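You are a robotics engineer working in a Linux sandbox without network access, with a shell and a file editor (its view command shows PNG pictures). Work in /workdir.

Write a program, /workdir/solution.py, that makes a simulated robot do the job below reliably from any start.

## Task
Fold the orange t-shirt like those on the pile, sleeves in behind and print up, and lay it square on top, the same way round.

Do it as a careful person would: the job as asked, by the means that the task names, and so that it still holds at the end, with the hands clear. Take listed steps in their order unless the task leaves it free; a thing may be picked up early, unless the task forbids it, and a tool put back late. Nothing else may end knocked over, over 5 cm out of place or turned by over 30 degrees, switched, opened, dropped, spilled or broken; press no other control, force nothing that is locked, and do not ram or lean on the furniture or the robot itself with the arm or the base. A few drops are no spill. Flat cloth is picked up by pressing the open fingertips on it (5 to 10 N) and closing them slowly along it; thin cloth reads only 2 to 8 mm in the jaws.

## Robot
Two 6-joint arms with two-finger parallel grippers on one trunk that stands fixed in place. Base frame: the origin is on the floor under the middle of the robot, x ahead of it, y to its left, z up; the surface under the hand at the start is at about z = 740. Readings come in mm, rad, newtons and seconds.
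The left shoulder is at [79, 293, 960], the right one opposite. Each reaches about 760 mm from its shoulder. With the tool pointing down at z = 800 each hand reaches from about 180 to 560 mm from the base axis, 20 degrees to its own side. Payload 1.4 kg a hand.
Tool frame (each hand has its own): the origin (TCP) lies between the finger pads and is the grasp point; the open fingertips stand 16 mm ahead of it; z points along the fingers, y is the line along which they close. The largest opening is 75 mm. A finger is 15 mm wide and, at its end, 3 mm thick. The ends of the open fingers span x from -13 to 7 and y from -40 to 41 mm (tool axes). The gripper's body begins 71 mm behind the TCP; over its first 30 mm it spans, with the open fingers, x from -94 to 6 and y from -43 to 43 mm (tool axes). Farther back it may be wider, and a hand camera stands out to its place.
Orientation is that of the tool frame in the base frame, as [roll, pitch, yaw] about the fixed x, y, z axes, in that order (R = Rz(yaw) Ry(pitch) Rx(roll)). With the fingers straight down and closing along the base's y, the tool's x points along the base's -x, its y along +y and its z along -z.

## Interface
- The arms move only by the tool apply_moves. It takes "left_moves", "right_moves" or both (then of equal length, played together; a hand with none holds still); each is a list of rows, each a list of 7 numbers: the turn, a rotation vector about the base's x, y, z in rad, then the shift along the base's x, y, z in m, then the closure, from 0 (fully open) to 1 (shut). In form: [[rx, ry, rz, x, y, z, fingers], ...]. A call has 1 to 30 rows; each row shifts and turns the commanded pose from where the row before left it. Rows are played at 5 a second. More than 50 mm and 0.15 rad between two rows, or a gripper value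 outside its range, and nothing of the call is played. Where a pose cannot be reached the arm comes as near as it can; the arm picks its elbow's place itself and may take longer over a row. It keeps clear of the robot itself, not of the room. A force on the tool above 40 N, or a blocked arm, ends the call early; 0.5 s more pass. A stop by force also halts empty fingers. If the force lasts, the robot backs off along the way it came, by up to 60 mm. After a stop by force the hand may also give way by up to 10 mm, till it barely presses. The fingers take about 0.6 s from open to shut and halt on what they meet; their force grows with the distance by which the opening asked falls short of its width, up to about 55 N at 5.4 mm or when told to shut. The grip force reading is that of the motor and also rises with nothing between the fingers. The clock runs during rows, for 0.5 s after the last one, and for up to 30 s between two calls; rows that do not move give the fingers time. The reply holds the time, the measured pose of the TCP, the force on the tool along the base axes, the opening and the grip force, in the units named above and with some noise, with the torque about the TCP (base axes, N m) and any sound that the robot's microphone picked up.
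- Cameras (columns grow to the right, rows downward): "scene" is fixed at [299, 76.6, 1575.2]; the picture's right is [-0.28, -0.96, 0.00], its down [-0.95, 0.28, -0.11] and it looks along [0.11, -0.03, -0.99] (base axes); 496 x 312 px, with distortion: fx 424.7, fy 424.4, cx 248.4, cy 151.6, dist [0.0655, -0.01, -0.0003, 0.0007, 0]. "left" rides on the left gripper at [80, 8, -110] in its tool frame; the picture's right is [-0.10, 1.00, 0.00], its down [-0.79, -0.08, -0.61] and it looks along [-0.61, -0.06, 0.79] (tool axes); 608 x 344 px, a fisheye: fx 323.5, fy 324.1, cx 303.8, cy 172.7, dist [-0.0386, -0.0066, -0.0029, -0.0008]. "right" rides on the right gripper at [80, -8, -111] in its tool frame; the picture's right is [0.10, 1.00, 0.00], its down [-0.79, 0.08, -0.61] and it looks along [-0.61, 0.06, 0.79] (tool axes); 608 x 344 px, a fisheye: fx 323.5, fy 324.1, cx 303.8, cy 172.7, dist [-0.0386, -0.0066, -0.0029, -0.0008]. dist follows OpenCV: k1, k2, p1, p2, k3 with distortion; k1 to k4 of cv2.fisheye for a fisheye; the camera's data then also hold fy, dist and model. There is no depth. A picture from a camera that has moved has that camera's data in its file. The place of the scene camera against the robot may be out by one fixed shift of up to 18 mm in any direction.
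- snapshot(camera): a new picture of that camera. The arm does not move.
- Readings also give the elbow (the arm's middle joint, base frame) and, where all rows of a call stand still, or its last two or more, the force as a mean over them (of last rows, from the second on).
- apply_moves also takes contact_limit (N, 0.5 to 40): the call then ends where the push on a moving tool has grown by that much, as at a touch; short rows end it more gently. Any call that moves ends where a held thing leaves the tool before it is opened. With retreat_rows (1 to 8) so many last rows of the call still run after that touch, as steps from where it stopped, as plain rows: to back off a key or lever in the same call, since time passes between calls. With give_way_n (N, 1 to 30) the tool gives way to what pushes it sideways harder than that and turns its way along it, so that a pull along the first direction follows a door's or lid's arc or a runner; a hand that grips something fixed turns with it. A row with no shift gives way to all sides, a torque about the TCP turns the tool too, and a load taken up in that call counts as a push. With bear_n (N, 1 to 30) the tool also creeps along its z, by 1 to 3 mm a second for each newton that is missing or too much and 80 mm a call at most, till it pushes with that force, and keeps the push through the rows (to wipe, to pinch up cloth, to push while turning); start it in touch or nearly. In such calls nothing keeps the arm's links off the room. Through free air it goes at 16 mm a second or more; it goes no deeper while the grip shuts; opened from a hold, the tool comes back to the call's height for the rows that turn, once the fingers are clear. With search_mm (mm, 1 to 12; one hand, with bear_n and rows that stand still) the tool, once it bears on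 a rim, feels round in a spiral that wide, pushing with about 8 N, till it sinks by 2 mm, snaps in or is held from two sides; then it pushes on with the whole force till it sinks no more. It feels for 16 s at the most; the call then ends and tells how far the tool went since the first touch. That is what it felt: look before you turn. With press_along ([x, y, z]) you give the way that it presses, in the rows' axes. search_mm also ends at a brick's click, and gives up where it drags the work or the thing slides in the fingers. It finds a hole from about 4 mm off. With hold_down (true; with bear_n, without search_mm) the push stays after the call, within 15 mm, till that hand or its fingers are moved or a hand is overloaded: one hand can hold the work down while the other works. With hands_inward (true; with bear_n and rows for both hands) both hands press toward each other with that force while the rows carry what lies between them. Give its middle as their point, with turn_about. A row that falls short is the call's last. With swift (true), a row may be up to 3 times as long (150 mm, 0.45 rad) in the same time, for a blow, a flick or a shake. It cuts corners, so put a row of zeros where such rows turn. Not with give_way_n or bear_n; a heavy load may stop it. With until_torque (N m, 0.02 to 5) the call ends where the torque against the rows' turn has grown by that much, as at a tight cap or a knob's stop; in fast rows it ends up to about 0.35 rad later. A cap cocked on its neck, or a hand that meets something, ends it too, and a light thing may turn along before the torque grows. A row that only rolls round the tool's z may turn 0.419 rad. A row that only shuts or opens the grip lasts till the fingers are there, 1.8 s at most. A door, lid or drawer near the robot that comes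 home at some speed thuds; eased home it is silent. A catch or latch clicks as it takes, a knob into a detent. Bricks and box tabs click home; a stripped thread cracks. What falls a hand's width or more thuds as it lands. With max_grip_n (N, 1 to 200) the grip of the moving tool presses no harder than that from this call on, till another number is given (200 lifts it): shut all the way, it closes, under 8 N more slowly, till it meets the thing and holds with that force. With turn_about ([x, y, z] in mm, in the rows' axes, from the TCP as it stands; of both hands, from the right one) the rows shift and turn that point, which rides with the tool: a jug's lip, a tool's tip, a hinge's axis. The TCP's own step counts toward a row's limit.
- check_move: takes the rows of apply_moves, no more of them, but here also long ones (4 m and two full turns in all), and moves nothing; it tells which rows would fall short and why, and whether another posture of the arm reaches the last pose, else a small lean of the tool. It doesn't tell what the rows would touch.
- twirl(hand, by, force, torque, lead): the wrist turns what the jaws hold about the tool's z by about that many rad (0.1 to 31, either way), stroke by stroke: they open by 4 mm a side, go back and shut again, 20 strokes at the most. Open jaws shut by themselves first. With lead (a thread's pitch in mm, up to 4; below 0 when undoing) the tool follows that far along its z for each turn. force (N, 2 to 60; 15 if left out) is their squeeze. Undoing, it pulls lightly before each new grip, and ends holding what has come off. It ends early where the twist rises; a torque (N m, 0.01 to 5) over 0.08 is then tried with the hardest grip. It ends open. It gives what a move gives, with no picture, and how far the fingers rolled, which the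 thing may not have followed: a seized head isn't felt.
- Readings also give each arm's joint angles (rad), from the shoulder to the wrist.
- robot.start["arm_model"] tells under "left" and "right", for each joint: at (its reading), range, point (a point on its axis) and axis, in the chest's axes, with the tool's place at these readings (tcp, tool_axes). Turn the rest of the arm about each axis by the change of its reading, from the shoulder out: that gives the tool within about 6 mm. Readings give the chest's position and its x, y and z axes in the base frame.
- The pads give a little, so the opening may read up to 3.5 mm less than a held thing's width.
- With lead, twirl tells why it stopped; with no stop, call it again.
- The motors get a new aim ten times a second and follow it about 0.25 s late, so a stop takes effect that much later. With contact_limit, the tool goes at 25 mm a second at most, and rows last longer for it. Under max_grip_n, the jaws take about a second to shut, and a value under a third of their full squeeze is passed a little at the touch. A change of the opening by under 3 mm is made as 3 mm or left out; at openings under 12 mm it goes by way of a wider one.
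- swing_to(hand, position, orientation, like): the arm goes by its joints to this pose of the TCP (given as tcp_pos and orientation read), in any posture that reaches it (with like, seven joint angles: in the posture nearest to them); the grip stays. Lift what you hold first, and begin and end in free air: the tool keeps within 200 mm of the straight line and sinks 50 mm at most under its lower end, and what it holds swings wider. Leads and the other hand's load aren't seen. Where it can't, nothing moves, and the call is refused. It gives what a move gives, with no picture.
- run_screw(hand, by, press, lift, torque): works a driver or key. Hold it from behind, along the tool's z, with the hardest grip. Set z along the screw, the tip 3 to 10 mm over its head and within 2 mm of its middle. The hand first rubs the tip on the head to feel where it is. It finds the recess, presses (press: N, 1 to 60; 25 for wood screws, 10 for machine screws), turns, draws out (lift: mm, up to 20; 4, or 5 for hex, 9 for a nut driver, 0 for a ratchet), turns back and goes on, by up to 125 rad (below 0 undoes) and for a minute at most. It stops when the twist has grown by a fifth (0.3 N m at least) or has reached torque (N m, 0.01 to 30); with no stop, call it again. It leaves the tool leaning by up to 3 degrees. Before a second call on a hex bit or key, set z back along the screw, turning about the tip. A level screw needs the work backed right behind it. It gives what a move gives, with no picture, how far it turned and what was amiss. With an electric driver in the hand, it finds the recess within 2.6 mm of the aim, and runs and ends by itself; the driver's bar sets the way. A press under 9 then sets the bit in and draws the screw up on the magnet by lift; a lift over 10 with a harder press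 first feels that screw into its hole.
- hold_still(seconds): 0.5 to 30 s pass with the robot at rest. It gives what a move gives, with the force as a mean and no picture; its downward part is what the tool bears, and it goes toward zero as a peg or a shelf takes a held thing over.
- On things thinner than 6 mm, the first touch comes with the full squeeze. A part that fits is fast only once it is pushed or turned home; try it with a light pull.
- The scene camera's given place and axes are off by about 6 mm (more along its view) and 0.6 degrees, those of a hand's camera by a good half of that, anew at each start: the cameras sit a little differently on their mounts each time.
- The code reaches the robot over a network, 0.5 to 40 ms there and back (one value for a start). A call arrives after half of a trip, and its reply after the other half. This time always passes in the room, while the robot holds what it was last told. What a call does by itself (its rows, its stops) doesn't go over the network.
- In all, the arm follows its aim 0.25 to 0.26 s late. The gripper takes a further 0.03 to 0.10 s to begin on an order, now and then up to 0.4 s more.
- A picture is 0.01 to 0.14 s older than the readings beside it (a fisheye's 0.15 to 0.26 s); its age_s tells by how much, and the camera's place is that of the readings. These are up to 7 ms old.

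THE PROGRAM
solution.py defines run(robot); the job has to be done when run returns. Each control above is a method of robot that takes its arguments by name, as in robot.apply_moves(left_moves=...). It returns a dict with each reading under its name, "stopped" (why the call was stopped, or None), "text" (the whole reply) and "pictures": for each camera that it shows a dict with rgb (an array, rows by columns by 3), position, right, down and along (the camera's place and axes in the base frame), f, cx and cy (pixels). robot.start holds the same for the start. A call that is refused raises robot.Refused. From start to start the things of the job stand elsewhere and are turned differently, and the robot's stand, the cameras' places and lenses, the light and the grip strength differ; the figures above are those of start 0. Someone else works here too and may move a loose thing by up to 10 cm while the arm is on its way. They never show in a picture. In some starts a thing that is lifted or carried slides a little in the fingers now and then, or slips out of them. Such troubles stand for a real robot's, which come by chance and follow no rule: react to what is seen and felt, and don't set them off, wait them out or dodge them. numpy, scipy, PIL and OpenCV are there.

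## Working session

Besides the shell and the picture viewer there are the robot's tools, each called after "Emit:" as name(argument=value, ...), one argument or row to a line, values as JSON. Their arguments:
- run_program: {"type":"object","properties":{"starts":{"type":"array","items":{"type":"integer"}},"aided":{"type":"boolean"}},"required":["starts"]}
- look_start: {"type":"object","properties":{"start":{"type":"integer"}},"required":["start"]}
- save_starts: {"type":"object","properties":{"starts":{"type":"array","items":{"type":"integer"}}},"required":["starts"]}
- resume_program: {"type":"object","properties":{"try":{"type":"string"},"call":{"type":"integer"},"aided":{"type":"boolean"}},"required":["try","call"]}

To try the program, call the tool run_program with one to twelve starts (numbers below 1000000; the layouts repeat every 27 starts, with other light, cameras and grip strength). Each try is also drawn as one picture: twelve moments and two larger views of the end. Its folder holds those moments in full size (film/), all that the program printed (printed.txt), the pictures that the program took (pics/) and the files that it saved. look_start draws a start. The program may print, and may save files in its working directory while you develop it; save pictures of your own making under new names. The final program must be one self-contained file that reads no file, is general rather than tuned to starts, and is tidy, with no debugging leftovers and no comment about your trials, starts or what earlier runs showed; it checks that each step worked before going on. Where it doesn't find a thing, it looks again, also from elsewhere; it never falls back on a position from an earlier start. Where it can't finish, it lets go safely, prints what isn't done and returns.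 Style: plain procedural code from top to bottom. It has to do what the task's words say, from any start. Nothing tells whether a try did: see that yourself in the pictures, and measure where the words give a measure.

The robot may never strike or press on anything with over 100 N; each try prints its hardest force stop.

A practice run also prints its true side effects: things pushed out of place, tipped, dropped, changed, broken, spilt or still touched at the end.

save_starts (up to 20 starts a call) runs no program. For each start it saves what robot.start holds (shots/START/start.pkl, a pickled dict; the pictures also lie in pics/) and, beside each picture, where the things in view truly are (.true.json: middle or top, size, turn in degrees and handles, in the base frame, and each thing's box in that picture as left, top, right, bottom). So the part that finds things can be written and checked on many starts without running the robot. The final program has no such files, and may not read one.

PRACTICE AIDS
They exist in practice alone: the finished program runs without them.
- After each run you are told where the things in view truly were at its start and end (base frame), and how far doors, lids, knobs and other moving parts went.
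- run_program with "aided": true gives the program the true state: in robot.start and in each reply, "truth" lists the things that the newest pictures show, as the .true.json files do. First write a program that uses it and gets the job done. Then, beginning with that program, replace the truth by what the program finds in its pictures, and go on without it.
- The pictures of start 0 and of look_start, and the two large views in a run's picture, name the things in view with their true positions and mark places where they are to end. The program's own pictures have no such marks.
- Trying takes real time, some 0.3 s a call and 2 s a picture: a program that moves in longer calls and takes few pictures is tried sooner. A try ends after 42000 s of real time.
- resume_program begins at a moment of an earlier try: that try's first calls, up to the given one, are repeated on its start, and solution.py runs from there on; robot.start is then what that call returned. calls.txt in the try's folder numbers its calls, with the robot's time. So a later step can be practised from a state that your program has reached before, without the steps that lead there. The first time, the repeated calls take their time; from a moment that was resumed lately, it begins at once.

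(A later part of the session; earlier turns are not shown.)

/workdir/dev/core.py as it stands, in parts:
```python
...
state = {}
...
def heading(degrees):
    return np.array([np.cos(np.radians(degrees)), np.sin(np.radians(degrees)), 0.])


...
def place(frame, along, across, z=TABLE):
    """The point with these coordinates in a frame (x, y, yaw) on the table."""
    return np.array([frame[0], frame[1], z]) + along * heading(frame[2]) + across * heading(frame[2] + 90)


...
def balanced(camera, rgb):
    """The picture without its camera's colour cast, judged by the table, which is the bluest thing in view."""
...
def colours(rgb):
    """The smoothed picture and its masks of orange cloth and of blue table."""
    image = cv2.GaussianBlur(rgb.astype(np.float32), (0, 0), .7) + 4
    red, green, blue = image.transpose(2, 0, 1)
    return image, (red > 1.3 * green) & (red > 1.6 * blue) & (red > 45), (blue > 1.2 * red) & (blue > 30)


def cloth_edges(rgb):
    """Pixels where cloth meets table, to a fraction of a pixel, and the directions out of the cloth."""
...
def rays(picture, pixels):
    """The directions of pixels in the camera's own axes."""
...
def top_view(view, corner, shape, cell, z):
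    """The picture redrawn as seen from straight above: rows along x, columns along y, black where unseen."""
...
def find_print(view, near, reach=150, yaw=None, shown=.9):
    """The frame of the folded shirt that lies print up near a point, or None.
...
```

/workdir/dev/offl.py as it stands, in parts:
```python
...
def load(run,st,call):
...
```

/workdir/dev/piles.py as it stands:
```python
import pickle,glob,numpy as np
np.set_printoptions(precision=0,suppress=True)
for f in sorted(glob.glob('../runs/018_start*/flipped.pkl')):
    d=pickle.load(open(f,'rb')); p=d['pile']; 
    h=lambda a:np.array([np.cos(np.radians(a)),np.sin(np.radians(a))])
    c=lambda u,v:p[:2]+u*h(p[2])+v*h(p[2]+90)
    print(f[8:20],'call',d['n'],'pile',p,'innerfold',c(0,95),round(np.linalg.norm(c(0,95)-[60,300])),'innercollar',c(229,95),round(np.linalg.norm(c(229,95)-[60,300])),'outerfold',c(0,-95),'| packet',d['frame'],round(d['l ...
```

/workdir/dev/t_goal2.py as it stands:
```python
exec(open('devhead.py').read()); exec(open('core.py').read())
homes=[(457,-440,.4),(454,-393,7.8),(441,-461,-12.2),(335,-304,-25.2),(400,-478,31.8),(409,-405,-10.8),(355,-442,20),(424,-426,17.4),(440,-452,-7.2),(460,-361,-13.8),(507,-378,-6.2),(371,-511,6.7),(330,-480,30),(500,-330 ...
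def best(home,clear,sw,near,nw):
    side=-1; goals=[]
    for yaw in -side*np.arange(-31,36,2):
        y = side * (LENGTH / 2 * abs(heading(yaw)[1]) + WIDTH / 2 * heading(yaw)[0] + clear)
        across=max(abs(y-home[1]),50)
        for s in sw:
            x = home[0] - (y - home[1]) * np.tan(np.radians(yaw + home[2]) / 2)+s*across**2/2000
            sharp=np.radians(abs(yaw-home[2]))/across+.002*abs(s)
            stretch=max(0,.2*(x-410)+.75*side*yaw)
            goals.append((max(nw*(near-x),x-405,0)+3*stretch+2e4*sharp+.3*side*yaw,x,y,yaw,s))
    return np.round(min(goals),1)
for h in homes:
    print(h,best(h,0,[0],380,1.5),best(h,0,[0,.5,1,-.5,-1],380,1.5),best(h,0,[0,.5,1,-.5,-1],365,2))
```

```bash
cd /workdir; sed -n 800,1165p solution.py
```

```text
        goals = {}
        for hand, side in SIDE.items():
            tip = place(shirt, along, side * across, z)
            tip[0] = max(tip[0], 290)
            goals[hand] = (*reaching(hand, tip, tool(free_yaw(hand, tip, shirt[2] + side * yaw, 100))), 75)
        go(goals, step=44)
        rest()
        views += [look(hand) for hand in SIDE]
    state['shirt'], share = fit_outline(views, SHIRT, shirt, FLAT, list(SPREAD), (60, 30, 15, 8))
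    park()
    if share < .8:
        raise Trouble('the views of the shirt do not agree')


def find_pile():
    """Find the pile's top shirt; its frame has the origin in the middle of the fold edge."""
    stations = [(place(state['pile'], 100, 0, PILE_TOP), state['pile'][2])] if 'pile' in state else []
    stations += [(np.array([x, y * side, PILE_TOP]), None)
                 for x, y in ((400, 430), (540, 480), (300, 380), (300, 560), (400, 200)) for side in (-1, 1)]
    extra = 20 if state.get('laid') else 0
    for station, yaw in stations:
        hand = HAND[np.sign(station[1])]
        pile, fits = find_print(look_at(hand, station, 0), station + UP * extra, 240, yaw, .4), []
        while pile is not None and len(fits) < 3:
            middle = place(pile, 100, 0, PILE_TOP + extra)
            view = look_at(hand, middle, pile[2])
            pile = find_print(view, middle, yaw=yaw, shown=.7)
            if pile is not None:
                pile, share = fit_outline([view], FOLDED, pile, PILE + [0, extra])
                fits.append((share, pile))
                if share > .85 or extra:
                    break
        park([hand])
        share, pile = max(fits, key=lambda fit: fit[0], default=(0, None))
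        if share > .4 - extra / 100:
            state['pile'] = pile
            return
    raise Trouble('the pile was not found')


# ---------------------------------------------------------------- folding

def sticking_out(view, shirt, side):
    """The (along, across) of the edge points on one side of the shirt that lie well beyond its fold line."""
    points = seen_edges([view], shirt, STRIP)[0] * [1, side]
    limit = np.interp(points[:, 0], [-20, 0, 220, 247, 341, 453, 473], [0, 185, 185, 225, 280, 100, 0])
    return points[(points[:, 1] > SIDE_FOLD + 35) & (points[:, 1] < limit)]


def fold_side(side):
    """Turn one side of the shirt, with its sleeve, in over the back."""
    hand, done = HAND[side], state['folded']
    scene = look('scene')
    outline = np.clip(SHIRT, [0, -WIDTH / 2 if -1 in done else -np.inf], [np.inf, WIDTH / 2 if 1 in done else np.inf])
    shirt = match_outline([scene], outline, state['shirt'], FLAT)
    shirt = state['shirt'] = fit_outline([scene], SHIRT, shirt, FLAT)[0]
    along, across = state.get(('flap', side), (324, 248))
    inward = shirt[2] - 90 * side
    grasp = place(shirt, along, side * across), [inward + 180], tool(shirt[2], 5, inward)
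    start = scoop({hand: grasp}, FLAT, 20, scene)[1][hand]
    along, across = within(shirt, start)
    end = place(shirt, along, 2 * side * SIDE_FOLD - across, start[2] + 24 + 5 * len(done))
    way = [(tip, tool(shirt[2])) for tip in arc(start + UP * 24, end, start[2] + 65)]
    try:
        lay_down({hand: way}, heading(inward), 45, shirt[2])
    except Trouble as trouble:
        print('While folding a side:', trouble)
        let_go()
    park([hand])
    scene = look('scene')
    points = sticking_out(scene, shirt, side)
    if len(points) > 10:
        along = np.clip(points[points[:, 1].argmax(), 0], 30, 324)
        state['flap', side] = along, points[np.argsort(abs(points[:, 0] - along))[:6], 1].max()
        raise Trouble('a side of the shirt still sticks out')
    done.append(side)


def find_corner(views, guess, forward, side, levels):
    """A near corner of cloth that stretches away along the bearing forward, and its two edges' outward bearings."""
    corner, edges = guess, [forward + 180 * side, forward + 90 * side]
    for edge, other in edges, edges[::-1]:
        corner = corner + heading(edge) * (edge_offset(views, corner - 28 * heading(other), edge, levels) or 0)
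    return corner, edges


def turning(path, first, last):
    """The points of a path, each with tool axes that turn evenly from first to last."""
    spin = Rotation.from_matrix(last @ first.T).as_rotvec()
    return [(tip, cv2.Rodrigues(spin * (k + 1) / len(path))[0] @ first) for k, tip in enumerate(path)]


def fold_half():
    """Take the hem by both corners, draw the shirt within reach and lay the hem up to the collar."""
    views = look_over(state['shirt'], 220)
    strip = match_outline(views, box(440, WIDTH), state['shirt'], STRIP)
    strip, length, width = measure(views, strip, 440, WIDTH, STRIP)
    state['shirt'] = strip
    if length < 380:
        raise Trouble('the shirt does not lie flat')
    grasps = {}
    for hand, side in SIDE.items():
        corner, edges = find_corner(views, place(strip, 0, side * width / 2), strip[2], side, STRIP)
        yaw = free_yaw(hand, corner, strip[2] + 45 * side)
        grasps[hand] = corner, edges, lean(tool(yaw, 6, yaw - 90 * side), 24, yaw + 180)
    corners, tips = scoop(grasps, STRIP, 28, views[-1])

    forward = heading(strip[2])
    hem = within(strip, list(corners.values()))[:, 0].mean()
    (left_along, left_across), (right_along, right_across) = within(strip, [tips['left'], tips['right']])
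    pull = max(0, (min(tip[0] for tip in tips.values()) - 235) / forward[0])
    drawn = max(0, pull - 14)       # the cloth stretches out before its far end follows
    reach = 2 * hem + HEM_FOLD - (left_along + right_along) / 2 - drawn
    starts, ways = {}, {}
    for hand, side in SIDE.items():
        start, axes = starts[hand] = tips[hand] - pull * forward + UP * 14, pose(hand)[1]
        end = place(strip, reach, side * (left_across - right_across) / 2, tips[hand][2] + 34)
        yaw = free_yaw(hand, end, strip[2] + 80 * side)
        end += (.9 * (abs(yaw - strip[2]) - 74) + 7 * side) * forward       # skewed fingers stroke the hem farther
        end -= (.7 + .3 * side) * np.clip(strip[2] - 2, -15, 16) * forward  # as they do on a shirt that points left
        ways[hand] = turning(arc(start, end, tips[hand][2] + 130, 14), axes, tool(yaw, 22, strip[2] - 90 * side))
    carry({hand: [start] for hand, start in starts.items()})
    state['shirt'] = np.r_[place(strip, hem - pull, 0)[:2], strip[2]]
    try:
        lay_down(ways, forward, 38)
    except Trouble:
        put_back(starts, -forward, 20)
        raise
    park()
    state['shirt'] = np.r_[place(state['shirt'], 215, 0)[:2], strip[2]]


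# ---------------------------------------------------------------- laying the shirt on the pile

def find_packet():
    """Measure the folded shirt. Gives its length, its width and the views of it."""
    views = look_over(state['shirt'], LENGTH / 2)
    packet = match_outline(views, box(LENGTH, WIDTH), state['shirt'], PACKET)
    packet, length, width = measure(views, packet, LENGTH, WIDTH, PACKET)
    if abs(length - LENGTH) > 2 * TOLERANCE or abs(width - WIDTH) > 2 * TOLERANCE:
        raise Trouble('the folded shirt is not the right size')
    state['shirt'] = packet
    return length, width, views


def turn_round():
    """Turn the packet till its fold edge is the far one, and slide it away from the pile's side of the table."""
    side = -int(np.sign(state['pile'][1]))
    for _ in range(6):
        length = find_packet()[0]
        packet = state['shirt']
        middle = place(packet, length / 2, 0, PACKET[1])
        spot, spin = np.array([606., 238. * side, PACKET[1]]), wrapped(180 + 9 * side - packet[2])
        if np.linalg.norm(spot - middle) < 28 and abs(spin) < 12:
            return
        if abs(spin) > 105:     # more than one roll of the wrist: the first half ends near the arm, where it turns freely
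            spot[:2], spin = (470, 170 * side), spin / 2
        slide(HAND[side], middle, spot, 1.1 * spin)
        state['shirt'] = np.r_[(spot - length / 2 * heading(packet[2] + spin))[:2], packet[2] + spin]
    raise Trouble('the folded shirt could not be turned round')


def push_pile(goal, tolerance):
    """Push the pile sideways along a gentle curve till its middle and yaw are those of the goal."""
    hand = HAND[np.sign(state['home'][1])]
    for _ in range(4):
        pile = state['pile']
        (along, across), yaw = within(goal, place(pile, LENGTH / 2, 0)), wrapped(pile[2] - goal[2])
        if abs(across) < tolerance:
            return
        arc_end = along + across * np.tan(np.radians(yaw) / 2)
        leeway = SWERVE * across ** 2
        start, end = np.array([along, across]), np.array([arc_end - np.clip(arc_end, -leeway, leeway), 0])
        third = np.sign(across) * np.linalg.norm(end - start) / 3
        curve = BPoly(np.array([[start], [start - third * heading(yaw + 90)[:2]], [end + [0, third]], [end]]), [0, 1])
        frames = []
        for share in np.linspace(0, 1, 3 + int(abs(third) / 8)):
            yaw = goal[2] + wrapped(bearing(third * curve(share, 1)) + 90)
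            frames.append(np.r_[(place(goal, *curve(share)) - LENGTH / 2 * heading(yaw))[:2], yaw])
        try:
            state['pile'] = shove(hand, np.array(frames), np.sign(across))
        except Trouble as trouble:
            print('While pushing the pile:', trouble)
            let_go()
        find_pile()
    raise Trouble('the pile does not slide as it should')


def fetch_pile():
    """Push the pile in till it lies beside the packet, at the place that both hands reach best by a gentle curve."""
    if 'home' not in state:
        find_pile()
        state['home'] = np.r_[place(state['pile'], LENGTH / 2, 0)[:2], state['pile'][2]]
    home, side, goals = state['home'], np.sign(state['home'][1]), []
    clear = max(-5, 25 + side * place(state['shirt'], LENGTH + 125, -side * (WIDTH / 2 + 63))[1])    # room for a gripper
    for yaw in -side * np.arange(-31, 36, 2):
        y = side * (LENGTH / 2 * abs(heading(yaw)[1]) + WIDTH / 2 * heading(yaw)[0] + clear)
        travel = max(abs(y - home[1]), 50)
        for swerve in np.linspace(-1, 1, 5):
            x = home[0] - (y - home[1]) * np.tan(np.radians(yaw + home[2]) / 2) + swerve * SWERVE * travel ** 2
            sharpness = np.radians(abs(yaw - home[2])) / travel + 4 * SWERVE * abs(swerve)
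            stretch = max(0, .2 * (x - 410) + .75 * side * yaw)     # how far the farther hand would have to lean
            remoteness = max(2 * (374 - x), 5 * (358 - x), x - 405, 0)
            goals.append((remoteness + 2e4 * sharpness + 3 * stretch + .3 * side * yaw, x, y, yaw))
    push_pile(np.array(min(goals)[1:]), 25)


def laying_ways(frame, pinches, level, lead):
    """The hands' ways that lift the packet till it hangs, carry it over a frame and lay it out there, fold edge first.

    The pinches tell where each hand holds it, as (along from the fold edge, across)."""
    ways, back = {}, -60 * heading(bearing(pose('left')[0] - pose('right')[0]) - 90)
    for hand, (along, across) in pinches.items():
        tip, axes = pose(hand)
        inward = frame[2] - 90 * SIDE[hand]
        upright, hanging = tool(inward, 26, inward), place(frame, lead, across, level + along + 44)
        lifted = np.r_[(tip + back)[:2], hanging[2]]
        ways[hand] = turning(np.linspace(tip, lifted, 13)[1:], axes, upright)
        ways[hand] += [(point, upright) for point in np.linspace(lifted, hanging, 13)[1:]]
        ways[hand] += [(place(frame, at, across, level + height), upright) for at, height in
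                       ((lead, along + 16), (along / 2 - 12, along / 2 + 25), (along - 35, 34),
                        (along - 24, 28), (along - 12, 28), (along, 28))]
    return ways


def print_offset(view, height, otherwise):
    """How far toward the collar the flower at some height over the pile is seen from where it belongs."""
    pile = state['pile']
    top = find_print(view, place(pile, FLOWER, 0, PILE_TOP + height), 60, pile[2])
    return otherwise if top is None else within(pile, place(top, FLOWER, 0))[0] - FLOWER


def lay_on_pile():
    """Lift the packet by both corners of its open end till it hangs, and lay it out on the pile with the print up.

    It is first laid out on the bare table and not let go, where its edges show how it sits in the fingers."""
    length, width, views = find_packet()
    packet, pile = state['shirt'], state['pile']
    state['print'] = print_offset(views[-1], 0, 0)
    away = wrapped(packet[2] + 180)
    grasps = {}
    for hand, side in SIDE.items():
        corner, edges = find_corner(views, place(packet, length - 12, -side * width / 2), away, side, PACKET)
        grasps[hand] = corner, edges, lying(hand, corner, away)
    corners, tips = clasp(grasps, away, views[-1])

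    starts = {hand: (tips[hand] + UP * 14, pose(hand)[1]) for hand in SIDE}
    trial = np.r_[(sum(tips.values()) / 2 - 250 * heading(away))[:2], away]
    pinches = {hand: (172 - .7 * ((tips[hand] - corners[hand]) @ heading(away) - 60), within(trial, tips[hand])[1])
               for hand in SIDE}
    try:
        ways = laying_ways(trial, pinches, TABLE, -42)
        for hand, way in ways.items():
            way.append((way[-1][0] + 25 * heading(away), way[-1][1]))
        carry({hand: way[:4] for hand, way in ways.items()})
        check_layers()
        for part in slice(4, 12), slice(12, 24), slice(24, -3), slice(-3, None):
            carry({hand: way[part] for hand, way in ways.items()})
        rest()
        scene = look('scene')
        seen, _, _ = measure([scene], np.r_[place(trial, 50, 0)[:2], away], length, width, PACKET)
        for hand in SIDE:
            (tip, axes), nominal = pose(hand), np.array(pinches[hand])
            wrap = 14 + 20 * axes[:, 2] @ heading(away)       # cloth taken up by the bend round the fingertips
            pinches[hand] = nominal + np.clip(within(seen, tip) + [wrap, 0] - nominal, -30, 30)
        pile_now = find_print(scene, place(pile, FLOWER, 0, PILE_TOP), yaw=pile[2])
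        if pile_now is not None and np.linalg.norm(within(pile, pile_now)) > 35:      # it has been moved meanwhile
            pile = state['pile'] = pile_now
            state['print'] = 0
        # Aimed short, since smoothing draws the shirt on, and against the way that the hanging cloth drifts.
        aim = np.r_[place(pile, state['print'] - 8, 14 * heading(pile[2])[1])[:2], pile[2] - 1]
        ways = laying_ways(aim, pinches, PILE_TOP, 3)
        for part in slice(12), slice(12, 24):
            carry({hand: way[part] for hand, way in ways.items()})
    except Trouble:
        put_back(starts, -heading(away), CLASP_DEPTH + 30)
        raise
    rest()
    state['laid'] = True
    try:
        lay_down({hand: way[24:] for hand, way in ways.items()}, heading(pile[2]) + .42 * UP, 45)
    except Trouble as trouble:
        print('While laying the shirt down:', trouble)
        let_go()


def smooth_out():
    """Stroke the shirt on the pile toward its collar with both hands, till its print lies over that of the one below.

    This also flattens the ridge left by the fingers."""
    pile, height, before = state['pile'], 19, np.inf

    def hands_at(along, across, height):
        goals = {}
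        for hand, side in SIDE.items():
            tip, inward = place(pile, along, side * across, PILE_TOP + height), pile[2] - 90 * side
            goals[hand] = (*reaching(hand, tip, tool(inward, 26, inward)), 20)
        return goals

    for count in range(5):
        go(hands_at(150, 80, 120), step=44)
        for level, step in (75, 20), (32, 12), (height, 8):
            go(hands_at(143, 52, level), step=step)
        go(hands_at(178, 63, height), step=8)
        go(hands_at(166, 59, 85), step=20)
        park()
        along = print_offset(look('scene'), 27, state['print'] + 7 * count - 13) - state['print']
        if along > -2:
            break
        if along - before < 6:
            height -= 2.5
        before = along


def return_pile():
    """Push the pile back to where it stood."""
    push_pile(state['home'], 25)


def check_pile():
    """Make sure that the shirt on top shows its print in the middle and keeps to the pile's edges."""
    pile = state['pile']
    middle = place(pile, 100, 0, PILE_TOP + 20)
    view = look_at(HAND[np.sign(pile[1])], middle, pile[2])
    park()
    top = find_print(view, middle, yaw=pile[2])
    if top is None:
        raise Trouble('its print does not show')
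    if abs(within(pile, top)).max() > TOLERANCE:
        raise Trouble('it does not lie square on the pile')


def attempt(name, step):
    """Try a step up to three times; tell whether it worked."""
    for _ in range(3):
        try:
            step()
            return True
        except (Trouble, state['robot'].Refused) as trouble:
            print(f'Trouble in {name}: {trouble}')
            let_go()
    return False


def run(robot):
    state.update(robot=robot, reading=robot.start, folded=[], tints={camera: [] for camera in SPREAD},
                 opening={hand: robot.start[hand + '_opening'] for hand in SIDE})
    steps = [('finding the shirt', survey), ('finding the pile', find_pile),
             ('folding in the right side', lambda: fold_side(-1)), ('folding in the left side', lambda: fold_side(1)),
             ('folding the shirt in half', fold_half), ('turning the shirt round', turn_round),
             ('drawing the pile near', fetch_pile), ('laying the shirt on the pile', lay_on_pile),
             ('smoothing the shirt', smooth_out), ('putting the pile back', return_pile),
             ('leaving the shirt square on the pile', check_pile)]
    for number, (name, step) in enumerate(steps):
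        if not attempt(name, step):
            undone = [name for name, _ in steps[number:]]
            if step is not return_pile and 'putting the pile back' in undone:
                if 'home' not in state or attempt('putting the pile back', return_pile):
                    undone.remove('putting the pile back')
            print('Not done:', ', '.join(undone))
            return
    print('The shirt lies folded on the pile.')
```

```bash
cd /workdir/dev; cat > t_big.py <<'E'
import glob,cv2,numpy as np,sys
run=sys.argv[1]; T=[]
for st in sys.argv[3:]:
    D=f'/workdir/runs/{run}_start{st}'
    j=cv2.imread(sorted(glob.glob(D+'/pics/*_right.png'))[-1])[:260,150:460]
    j=cv2.resize(j,None,fx=1.6,fy=1.6,interpolation=cv2.INTER_CUBIC); cv2.putText(j,st,(3,20),0,.7,(0,255,255),2); T.append(j)
T+=[T[0]*0]*(-len(T)%3)
cv2.imwrite(sys.argv[2],np.vstack([np.hstack(T[k:k+3]) for k in range(0,len(T),3)]))
E
python3 t_big.py 059 /workdir/tmp/a.png 716 718 721 722 725 726; python3 t_big.py 059 /workdir/tmp/b.png 728 707 708 710
python3 - <<'E'
import numpy as np
R={702:([439,-435],[548,-444],[[528,-363],[514,-502],[479,-417],[444,-470]],[448,-435,-92],[452,-438,-90]),
724:([286,-268],[396,-280],[[376,-226],[362,-346],[324,-227],[285,-314]],[305,-268,-99],[301,-274,-95]),
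716:([498,-395],[595,-334],[[540,-295],[609,-407],[494,-350],[516,-411]],[509,-387,-61],[509,-385,-59]),
718:([418,-555],[507,-522],[[473,-467],[529,-594],[413,-512],[426,-593]],[432,-544,-68],[421,-566,-67]),
721:([445,-352],[548,-362],[[553,-296],[530,-435],[443,-334],[440,-368]],[452,-352,-99],[463,-353,-99]),
722:([403,-449],[500,-489],[[517,-417],[454,-557],[436,-418],[384,-472]],[416,-458,-115],[424,-462,-114]),
725:([511,-567],[612,-538],[[595,-478],[626,-614],[529,-544],[514,-595]],[536,-564,-73],None),
726:([466,-525],[575,-558],[[568,-491],[516,-608],[514,-493],[459,-563]],[482,-532,-106],[492,-534,-106]),
728:([425,-453],[533,-456],[[522,-376],[519,-514],[410,-440],[411,-465]],[435,-454,-94],[447,-450,-92]),
707:([404,-559],[514,-535],[[473,-475],[506,-614],[409,-531],[400,-592]],[412,-559,-74],None),
708:([423,-447],[521,-400],[[484,-353],[534,-475],[424,-413],[450,-462]],[419,-455,-60],[395,-462,-58]),
710:([368,-436],[468,-404],[[441,-356],[483,-467],[370,-405],[373,-464]],[371,-433,-73],[354,-437,-69])}
for s,(m,n,c,p,p0) in R.items():
    a=np.radians(p[2]+90); M=np.array([[np.cos(a),-np.sin(a)],[np.sin(a),np.cos(a)]])
    f=lambda q:np.round((np.array(q)-p[:2])@M).astype(int).tolist()
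    print(s,'mid',f(m),'neck',f(n),'hem',f(c[:2]),'sleeves',f(c[2:]),'pile moved',None if p0 is None else (round(np.hypot(p[0]-p0[0],p[1]-p0[1])),p[2]-p0[2]))
E
grep -rl "folded" /workdir/shots/{5,23}/pics/*.true.json 2>/dev/null; ls /workdir/runs | grep -E "start(5|23|32|50|59|518|491|545)$"; cat /workdir/runs/059_start718/calls.txt | cut -c1-200 | sed -n 1,5p
```

```text
702 mid [-9, 0] neck [100, -6] hem [[77, 75], [68, -65]] sleeves [[30, 19], [-3, -35]] pile moved (5, -2)
724 mid [-19, -3] neck [92, 2] hem [[64, 53], [69, -68]] sleeves [[12, 43], [-13, -49]] pile moved (7, -4)
716 mid [-13, -2] neck [101, 5] hem [[72, 65], [78, -66]] sleeves [[5, 40], [-6, -24]] pile moved (2, -2)
718 mid [-17, -5] neck [78, -8] hem [[67, 56], [71, -83]] sleeves [[-6, 37], [-24, -43]] pile moved (25, -1)
721 mid [-7, -1] neck [96, 5] hem [[91, 71], [90, -70]] sleeves [[-12, 16], [-9, -18]] pile moved (11, 0)
722 mid [-16, 3] neck [89, 7] hem [[74, 80], [76, -74]] sleeves [[1, 45], [-23, -26]] pile moved (9, -1)
725 mid [-25, 4] neck [80, 3] hem [[82, 65], [71, -74]] sleeves [[-1, 21], [-30, -23]] pile moved None
726 mid [-17, 2] neck [97, 1] hem [[71, 63], [54, -64]] sleeves [[20, 46], [-14, -36]] pile moved (10, 0)
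728 mid [-10, 0] neck [98, 5] hem [[81, 84], [88, -54]] sleeves [[-26, 12], [-23, -13]] pile moved (13, -2)
707 mid [-8, 2] neck [105, -5] hem [[82, 64], [75, -79]] sleeves [[5, 28], [-21, -28]] pile moved None
708 mid [7, 5] neck [116, -3] hem [[107, 56], [90, -75]] sleeves [[25, 34], [23, -22]] pile moved (25, -2)
710 mid [-4, -2] neck [101, -1] hem [[89, 53], [97, -65]] sleeves [[7, 27], [-7, -30]] pile moved (17, -4)
004_start5
006_start5
007_start5
051_start518
052_start23
053_start23
053_start518
054_start23
054_start518
055_start23
055_start518
057_start23
057_start518
1 0.1 s snapshot
2 0.1 s snapshot
3 2.7 s apply_moves
4 2.8 s snapshot
5 5.3 s apply_moves
```

View /workdir/tmp/a.png

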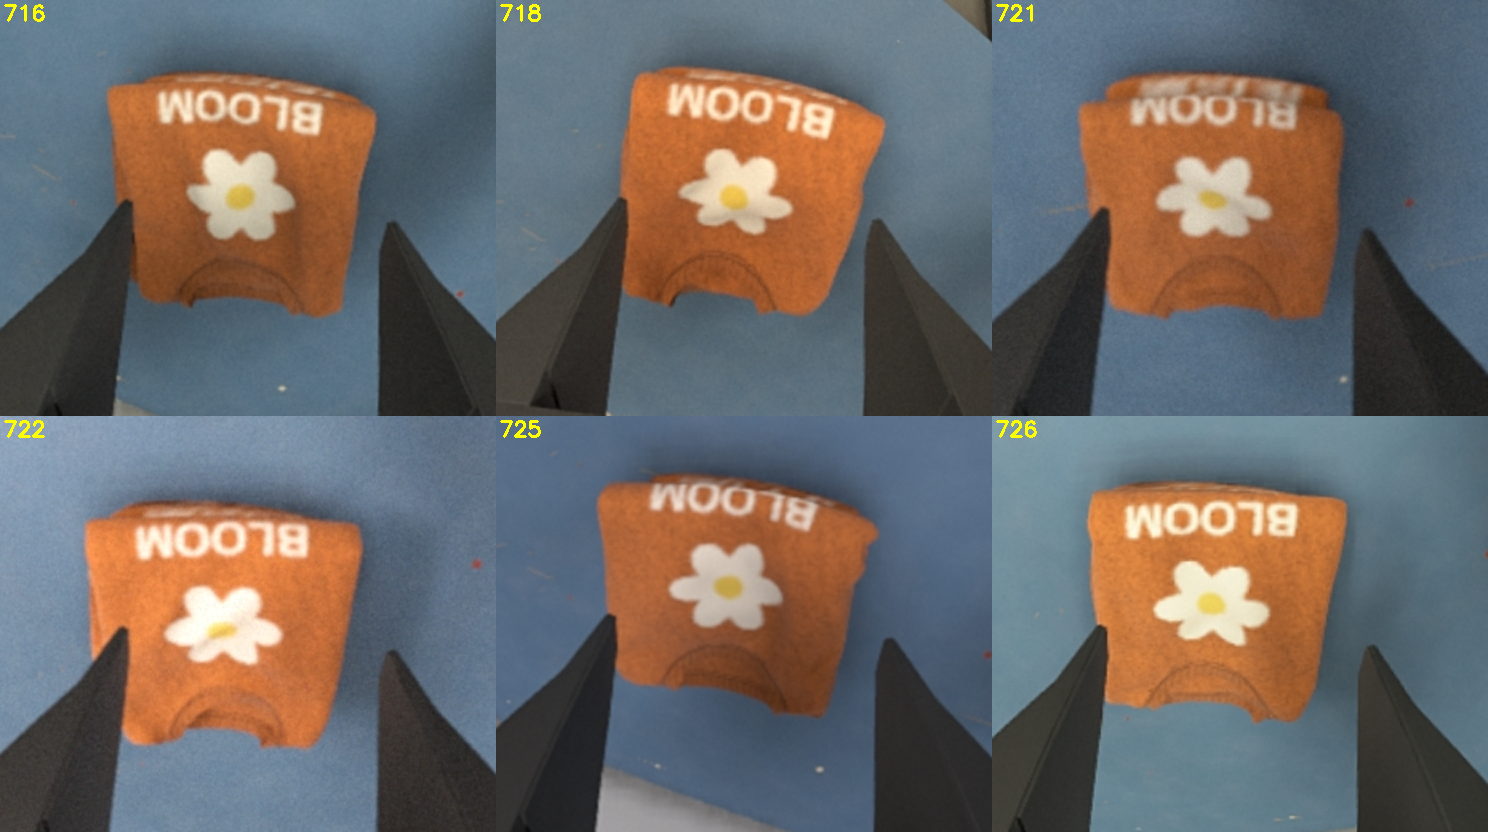

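View /workdir/tmp/b.png

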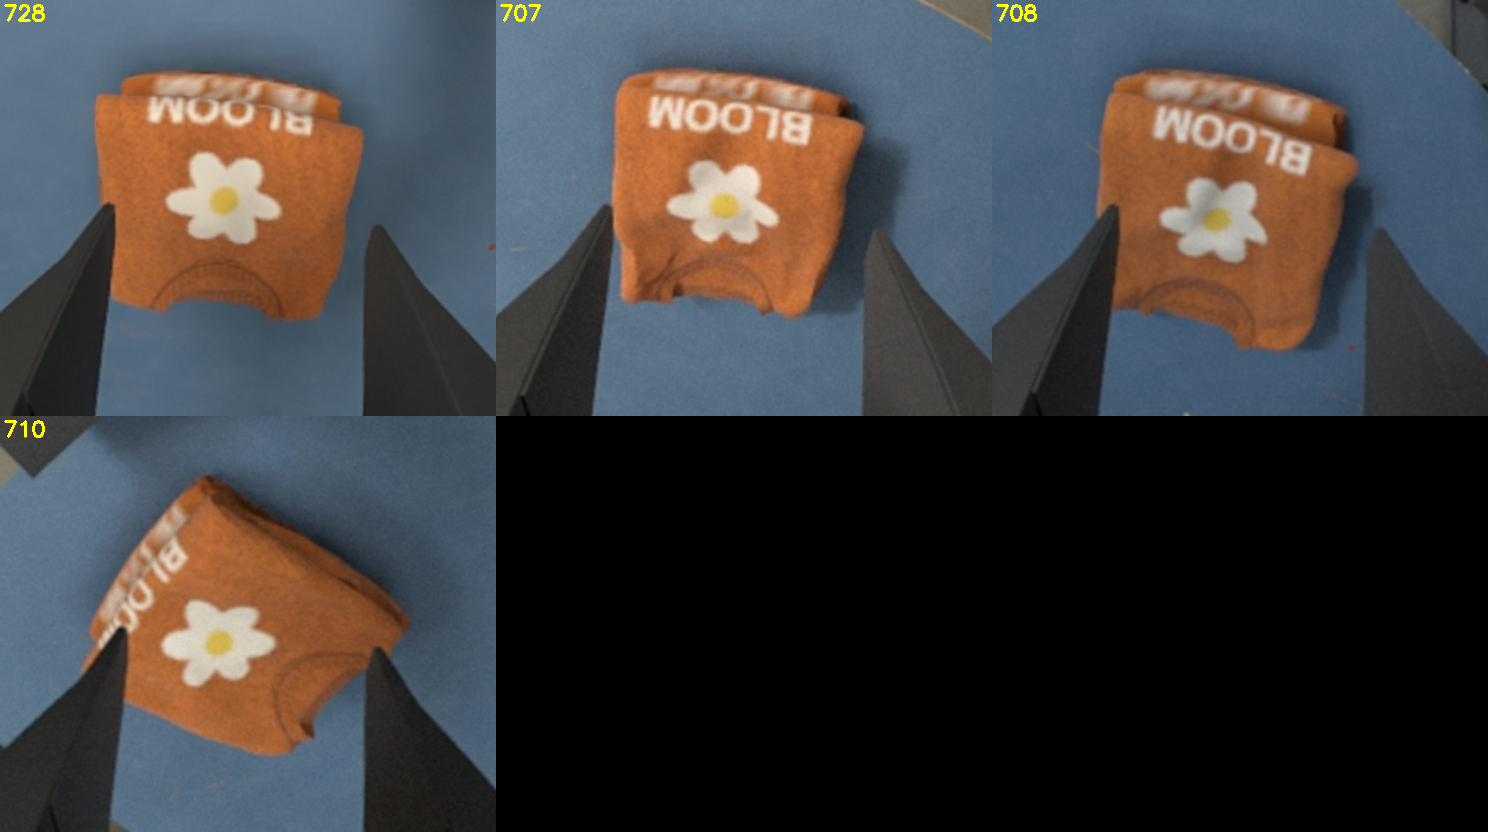

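```bash
cd /workdir/dev; ls /workdir/runs/059_start708/pics | tail -6; cat $(ls /workdir/runs/059_start708/pics/*_right.json | tail -1); echo; grep -h -i "truly\|folded\|pile" /workdir/runs/057_start23/printed.txt /workdir/runs/057_start518/printed.txt /workdir/runs/051_start518/printed.txt | cut -c1-260 | head -20; grep -v "apply_moves$\|snapshot$\|hold_still$" /workdir/runs/059_start718/calls.txt /workdir/runs/059_start722/calls.txt | head; ls /workdir/shots /workdir/shots/23/pics; ls /workdir/dev
```

```text
283_right.json
283_right.png
286_right.json
286_right.png
291_right.json
291_right.png
{"position": [199.1, -538.9, 1120.7], "right": [-0.5832, 0.8113, -0.0408], "down": [0.6058, 0.4678, 0.6435], "along": [0.5412, 0.3506, -0.7644], "f": 323.5, "cx": 303.8, "cy": 172.7, "fy": 324.1, "dist": [-0.0386, -0.0066, -0.0029, -0.0008], "model": "fisheye", "age_s": 0.253}
The shirt lies folded on the pile.
/workdir/shots:
0
1
10
11
12
13
2
3
4
5
53
6
7
8
9
aft.py
big.py
bt.py
cal1.py
cal2.py
cal3.py
cal4.py
cal5.py
cal6.py
cam.py
cl.py
cl2.py
clz.py
core.py
crop.py
crp.py
ctraj.py
devhead.py
devtail.py
dry.py
dry8.py
dry9.py
dryr.py
e1.py
e10.py
e11.py
e12.py
e13.py
e14.py
e15.py
e16.py
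e17.py
e18.py
e19.py
e2.py
e20.py
e21.py
e3.py
e4.py
e5.py
e6.py
e7.py
e8.py
e9.py
ends.py
ext.py
fake.py
fit1.py
fitL.py
fitbody.py
fitbody2.py
gap.py
gr.py
grasp.py
grasp_old.py
half.py
hem.py
hem2.py
hem3.py
hem4.py
hemgrip.py
ik.py
kin.py
lay.py
layq.py
lg.sh
lib0.py
lib1.py
lift.py
main.py
main_norun.py
mk.sh
mkr.sh
mont.py
obs.py
offl.py
old11
old13
old14
old20
old25
old26
old27
old35
old36
old37
old38
old39
old40
old41
old44
old45
old49
old50
old51
old52
old57
pile.py
piles.py
pm.py
rep.sh
res.sh
rhead.py
seq.py
sheet.py
shz.py
sight.py
smo.py
sq.py
stack.py
steps.py
strip.py
strips.py
sv.py
t_big.py
t_dark.py
t_end.py
t_fac.py
t_far.py
t_fl.py
t_fp.py
t_gap.py
t_goal.py
t_goal2.py
t_lean.py
t_len.py
t_lift.py
t_low.py
t_low2.py
t_pile.py
t_roll.py
t_sc.py
t_shove.py
t_sight.py
t_sight2.py
t_skew.py
t_sp.py
t_sp2.py
t_survey.py
t_trial.py
t_trial2.py
t_v.py
t_wb.py
t_x.py
t_yaw.py
t_yaw2.py
tab.py
tds.py
tedge.py
tips.py
tr.py
vis.py
zoom.pyls: cannot access '/workdir/shots/23/pics': No such file or directory
```

```bash
cd /workdir/dev; cat > t_meas.py <<'E'
import sys,glob,json,cv2,numpy as np
sys.path.insert(0,'/workdir'); import solution as s
R={('058',702):([548,-444,783],[448,-435,-92]),('058',724):([396,-280,783],[305,-268,-99]),
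('059',716):([595,-334,783],[509,-387,-61]),('059',718):([507,-522,786],[432,-544,-68]),('059',721):([548,-362,790],[452,-352,-99]),
('059',722):([500,-489,790],[416,-458,-115]),('059',725):([612,-538,789],[536,-564,-73]),('059',726):([575,-558,783],[482,-532,-106]),
('059',728):([533,-456,784],[435,-454,-94]),('059',707):([514,-535,785],[412,-559,-74]),('059',708):([521,-400,788],[419,-455,-60]),('059',710):([468,-404,787],[371,-433,-73])}
T=[]
for (run,st),(neck,p) in R.items():
    P=sorted(glob.glob(f'/workdir/runs/{run}_start{st}/pics/*_right.png'))[-1]
    v={k:(np.array(x) if isinstance(x,list) else x) for k,x in json.load(open(P[:-4]+'.json')).items()}
    s.state.update(tints={'scene':[]},error={'scene':np.zeros(6)})
    v.update(camera='scene',rgb=s.balanced('scene',cv2.imread(P)[...,::-1].copy()),axes=np.array([v['right'],v['down'],v['along']]).T)
    Z=798.
    top=s.find_print(v,np.array([p[0],p[1],Z+4]),yaw=p[2]+90,shown=.6)
    corner=np.array(p[:2])-300.; tv=s.top_view(v,corner,(600,600),1.,Z)
    cloth=s.colours(tv)[1]
    yaw=p[2]+90
    # neck notch: the last cloth along the shirt's own axis
    a=np.arange(150,260); pts=np.array([s.place(top,x,0)[:2] for x in a])-corner
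    on=cloth[pts[:,0].round().astype(int),pts[:,1].round().astype(int)]; notch=a[np.nonzero(on)[0][-1]]
    shift=s.place(top,notch,0)[:2]-neck[:2]
    g=np.stack(np.meshgrid(np.arange(-140,140),np.arange(160,-160,-1)),-1).astype(float)  # (right, along)
    w=np.array(p[:2])+shift+g[...,1:]*s.heading(yaw)[:2]-g[...,:1]*s.heading(yaw+90)[:2]-corner
    im=cv2.remap(tv,w[...,::-1].astype(np.float32),None,cv2.INTER_LINEAR)[...,::-1].copy()
    im=cv2.resize(im,None,fx=1.4,fy=1.4,interpolation=cv2.INTER_CUBIC)
    for m,c in (0,(0,255,0)),(25,(0,255,255)),(-25,(0,255,255)):
        cv2.rectangle(im,(int(1.4*(140-94.5-m)),int(1.4*(160-114.5-m))),(int(1.4*(140+94.5+m)),int(1.4*(160+114.5+m))),c,1)
    cv2.putText(im,f'{st} skew {top[2]-yaw:.0f}',(3,18),0,.6,(255,255,255),2); T.append(im)
cv2.imwrite('/workdir/tmp/c.png',np.vstack([np.hstack(T[k:k+4]) for k in range(0,12,4)]))
E
python3 t_meas.py; grep -n "23\b\|518\|pile" t_goal2.py piles.py | head -12 | cut -c1-400; cat /workdir/runs/057_start23/printed.txt | head -20| cut -c1-250; cat /workdir/runs/057_start518/printed.txt | head -20 | cut -c1-250
```

```text
piles.py:4:    d=pickle.load(open(f,'rb')); p=d['pile']; 
piles.py:7:    print(f[8:20],'call',d['n'],'pile',p,'innerfold',c(0,95),round(np.linalg.norm(c(0,95)-[60,300])),'innercollar',c(229,95),round(np.linalg.norm(c(229,95)-[60,300])),'outerfold',c(0,-95),'| packet',d['frame'],round(d['length']),round(d['width']))
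```

View /workdir/tmp/c.png

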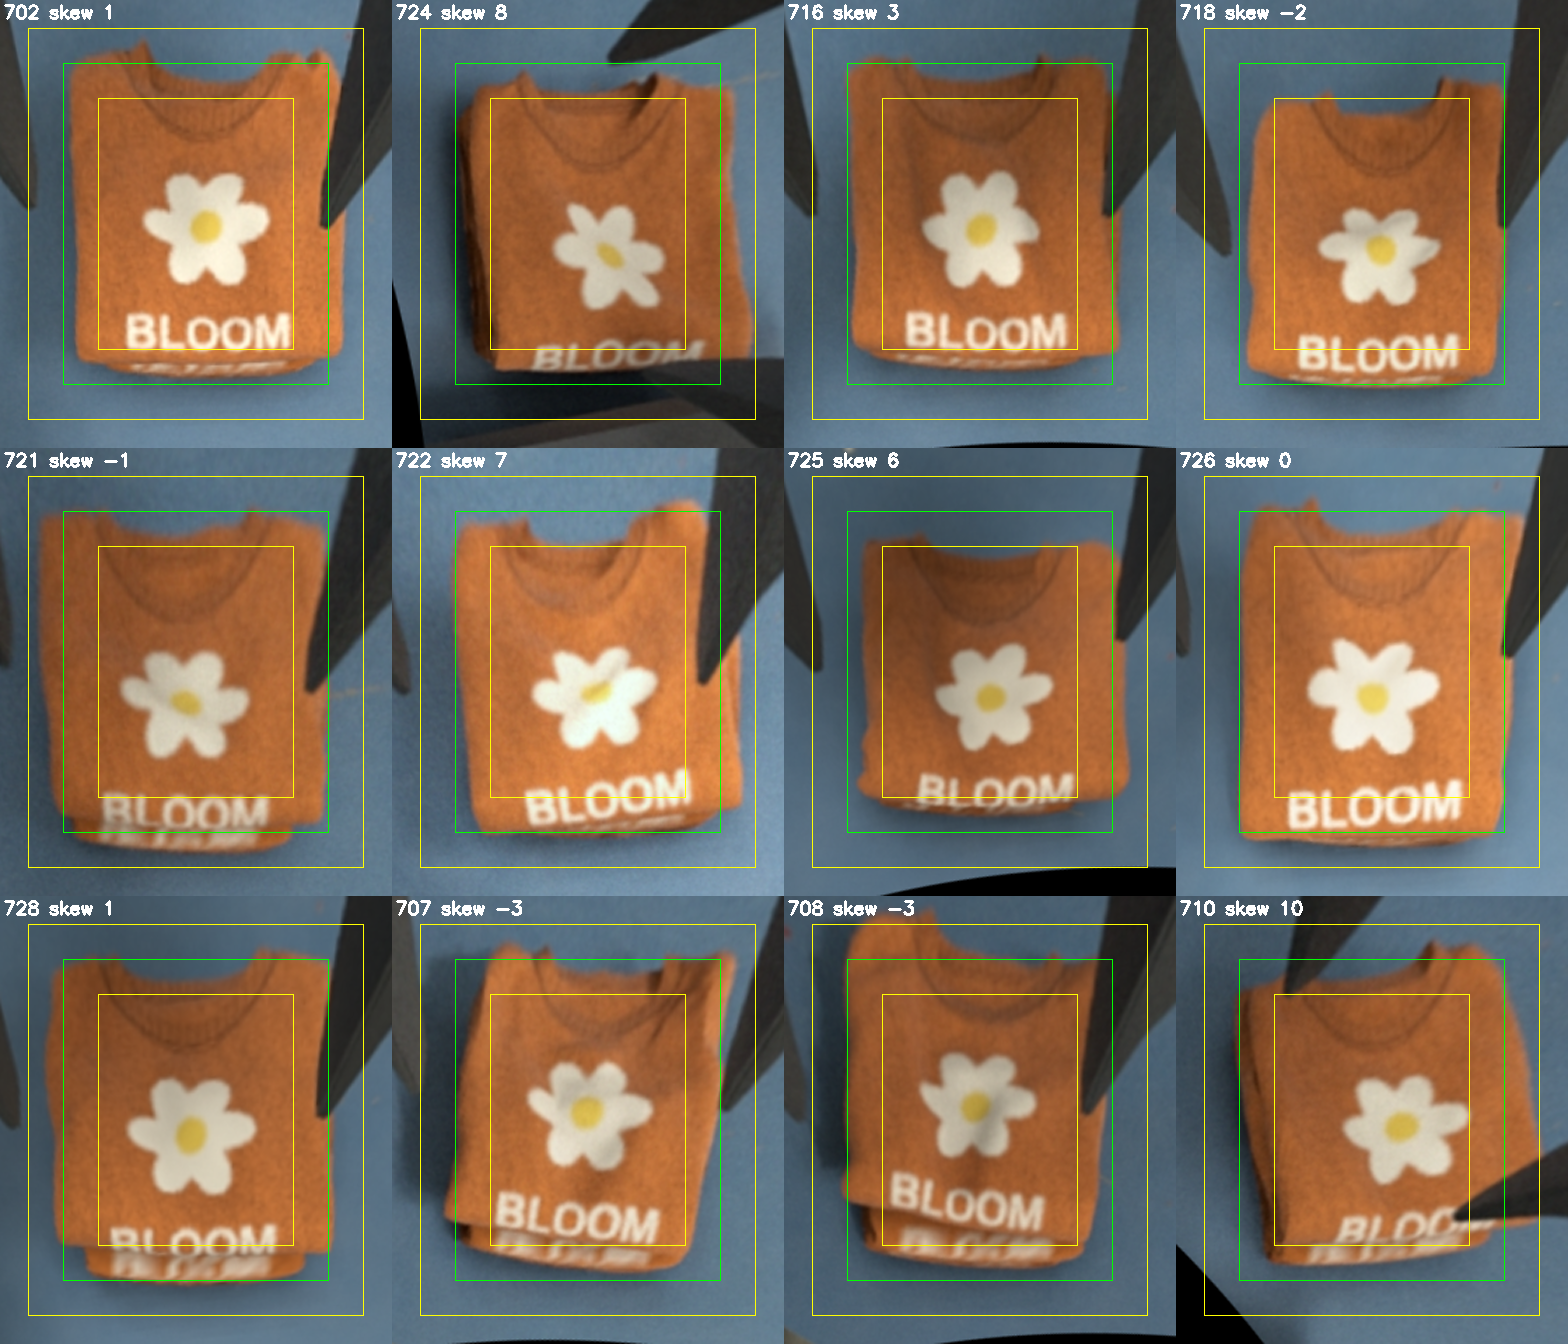

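```bash
cd /workdir/dev; cat > t_meas2.py <<'E'
import sys,glob,json,cv2,numpy as np
sys.path.insert(0,'/workdir'); import solution as s
# true hem corners at the start
H={('058',702):[[313,-188],[284,144]],('058',724):[[266,-83],[263,250]],('059',716):[[273,-141],[223,188]],('059',718):[[219,-264],[228,69]],
('059',721):[[233,-80],[266,251]],('059',722):[[255,-238],[192,89]],('059',725):[[246,-180],[312,146]],('059',726):[[335,-249],[255,74]],
('059',728):[[247,-94],[246,239]],('059',707):[[305,-229],[289,104]],('059',708):[[268,-156],[220,174]],('059',710):[[194,-84],[246,245]]}
def load(P,cam):
    v={k:(np.array(x) if isinstance(x,list) else x) for k,x in json.load(open(P[:-4]+'.json')).items()}
    v.update(camera=cam,rgb=s.balanced(cam,cv2.imread(P)[...,::-1].copy()),axes=np.array([v['right'],v['down'],v['along']]).T)
    px,out=s.cloth_edges(v['rgb']); v['edge'],v['next']=s.rays(v,px),s.rays(v,px+out[:,::-1]*[-1,1]); return v
if __name__=='__main__':
  T=[]
  for (run,st),h in H.items():
    Ps=sorted(glob.glob(f'/workdir/runs/{run}_start{st}/pics/*_scene.png'))
    print(st,[int(p.split('/')[-1][:3]) for p in Ps])
    ims=[cv2.resize(cv2.imread(p),(186,117),interpolation=cv2.INTER_AREA) for p in Ps[-8:]]
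    for i,p in zip(ims,Ps[-8:]): cv2.putText(i,f'{st} '+p.split('/')[-1][:3],(2,12),0,.4,(0,255,255),1)
    T.append(np.hstack(ims))
  cv2.imwrite('/workdir/tmp/d.png',np.vstack(T))
E
python3 t_meas2.py
```

```text
702 [0, 4, 39, 43, 58, 59, 63, 78, 84, 88, 110, 125, 140, 194, 198, 221, 237]
724 [0, 4, 33, 37, 52, 53, 57, 72, 78, 82, 104, 119, 134, 149, 212, 216, 238, 254]
716 [0, 4, 42, 46, 61, 62, 66, 80, 86, 90, 112, 127, 142, 190, 194, 217, 233]
718 [0, 4, 33, 37, 52, 53, 57, 73, 79, 83, 105, 121, 136, 185, 189, 213, 229, 238]
721 [0, 4, 33, 37, 51, 52, 56, 71, 77, 81, 103, 118, 133, 180, 184, 207, 224]
722 [0, 4, 33, 37, 51, 52, 56, 72, 78, 82, 104, 119, 134, 149, 197, 201, 225, 241]
725 [0, 4, 49, 53, 67, 68, 72, 87, 93, 97, 119, 134, 149, 207, 211, 233, 249, 258, 267, 275, 283]
726 [0, 4, 33, 37, 52, 53, 57, 72, 78, 82, 104, 119, 134, 184, 188, 211, 227]
728 [0, 4, 33, 37, 52, 53, 57, 71, 77, 81, 103, 119, 134, 182, 186, 209, 225, 234, 243, 252]
707 [0, 4, 39, 43, 58, 59, 63, 78, 84, 88, 110, 125, 140, 193, 197, 220, 236]
708 [0, 4, 33, 37, 52, 53, 57, 70, 76, 80, 102, 117, 132, 187, 191, 215, 231]
710 [0, 4, 33, 37, 52, 53, 57, 70, 76, 80, 102, 117, 132, 180, 184, 207, 223, 232]
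```

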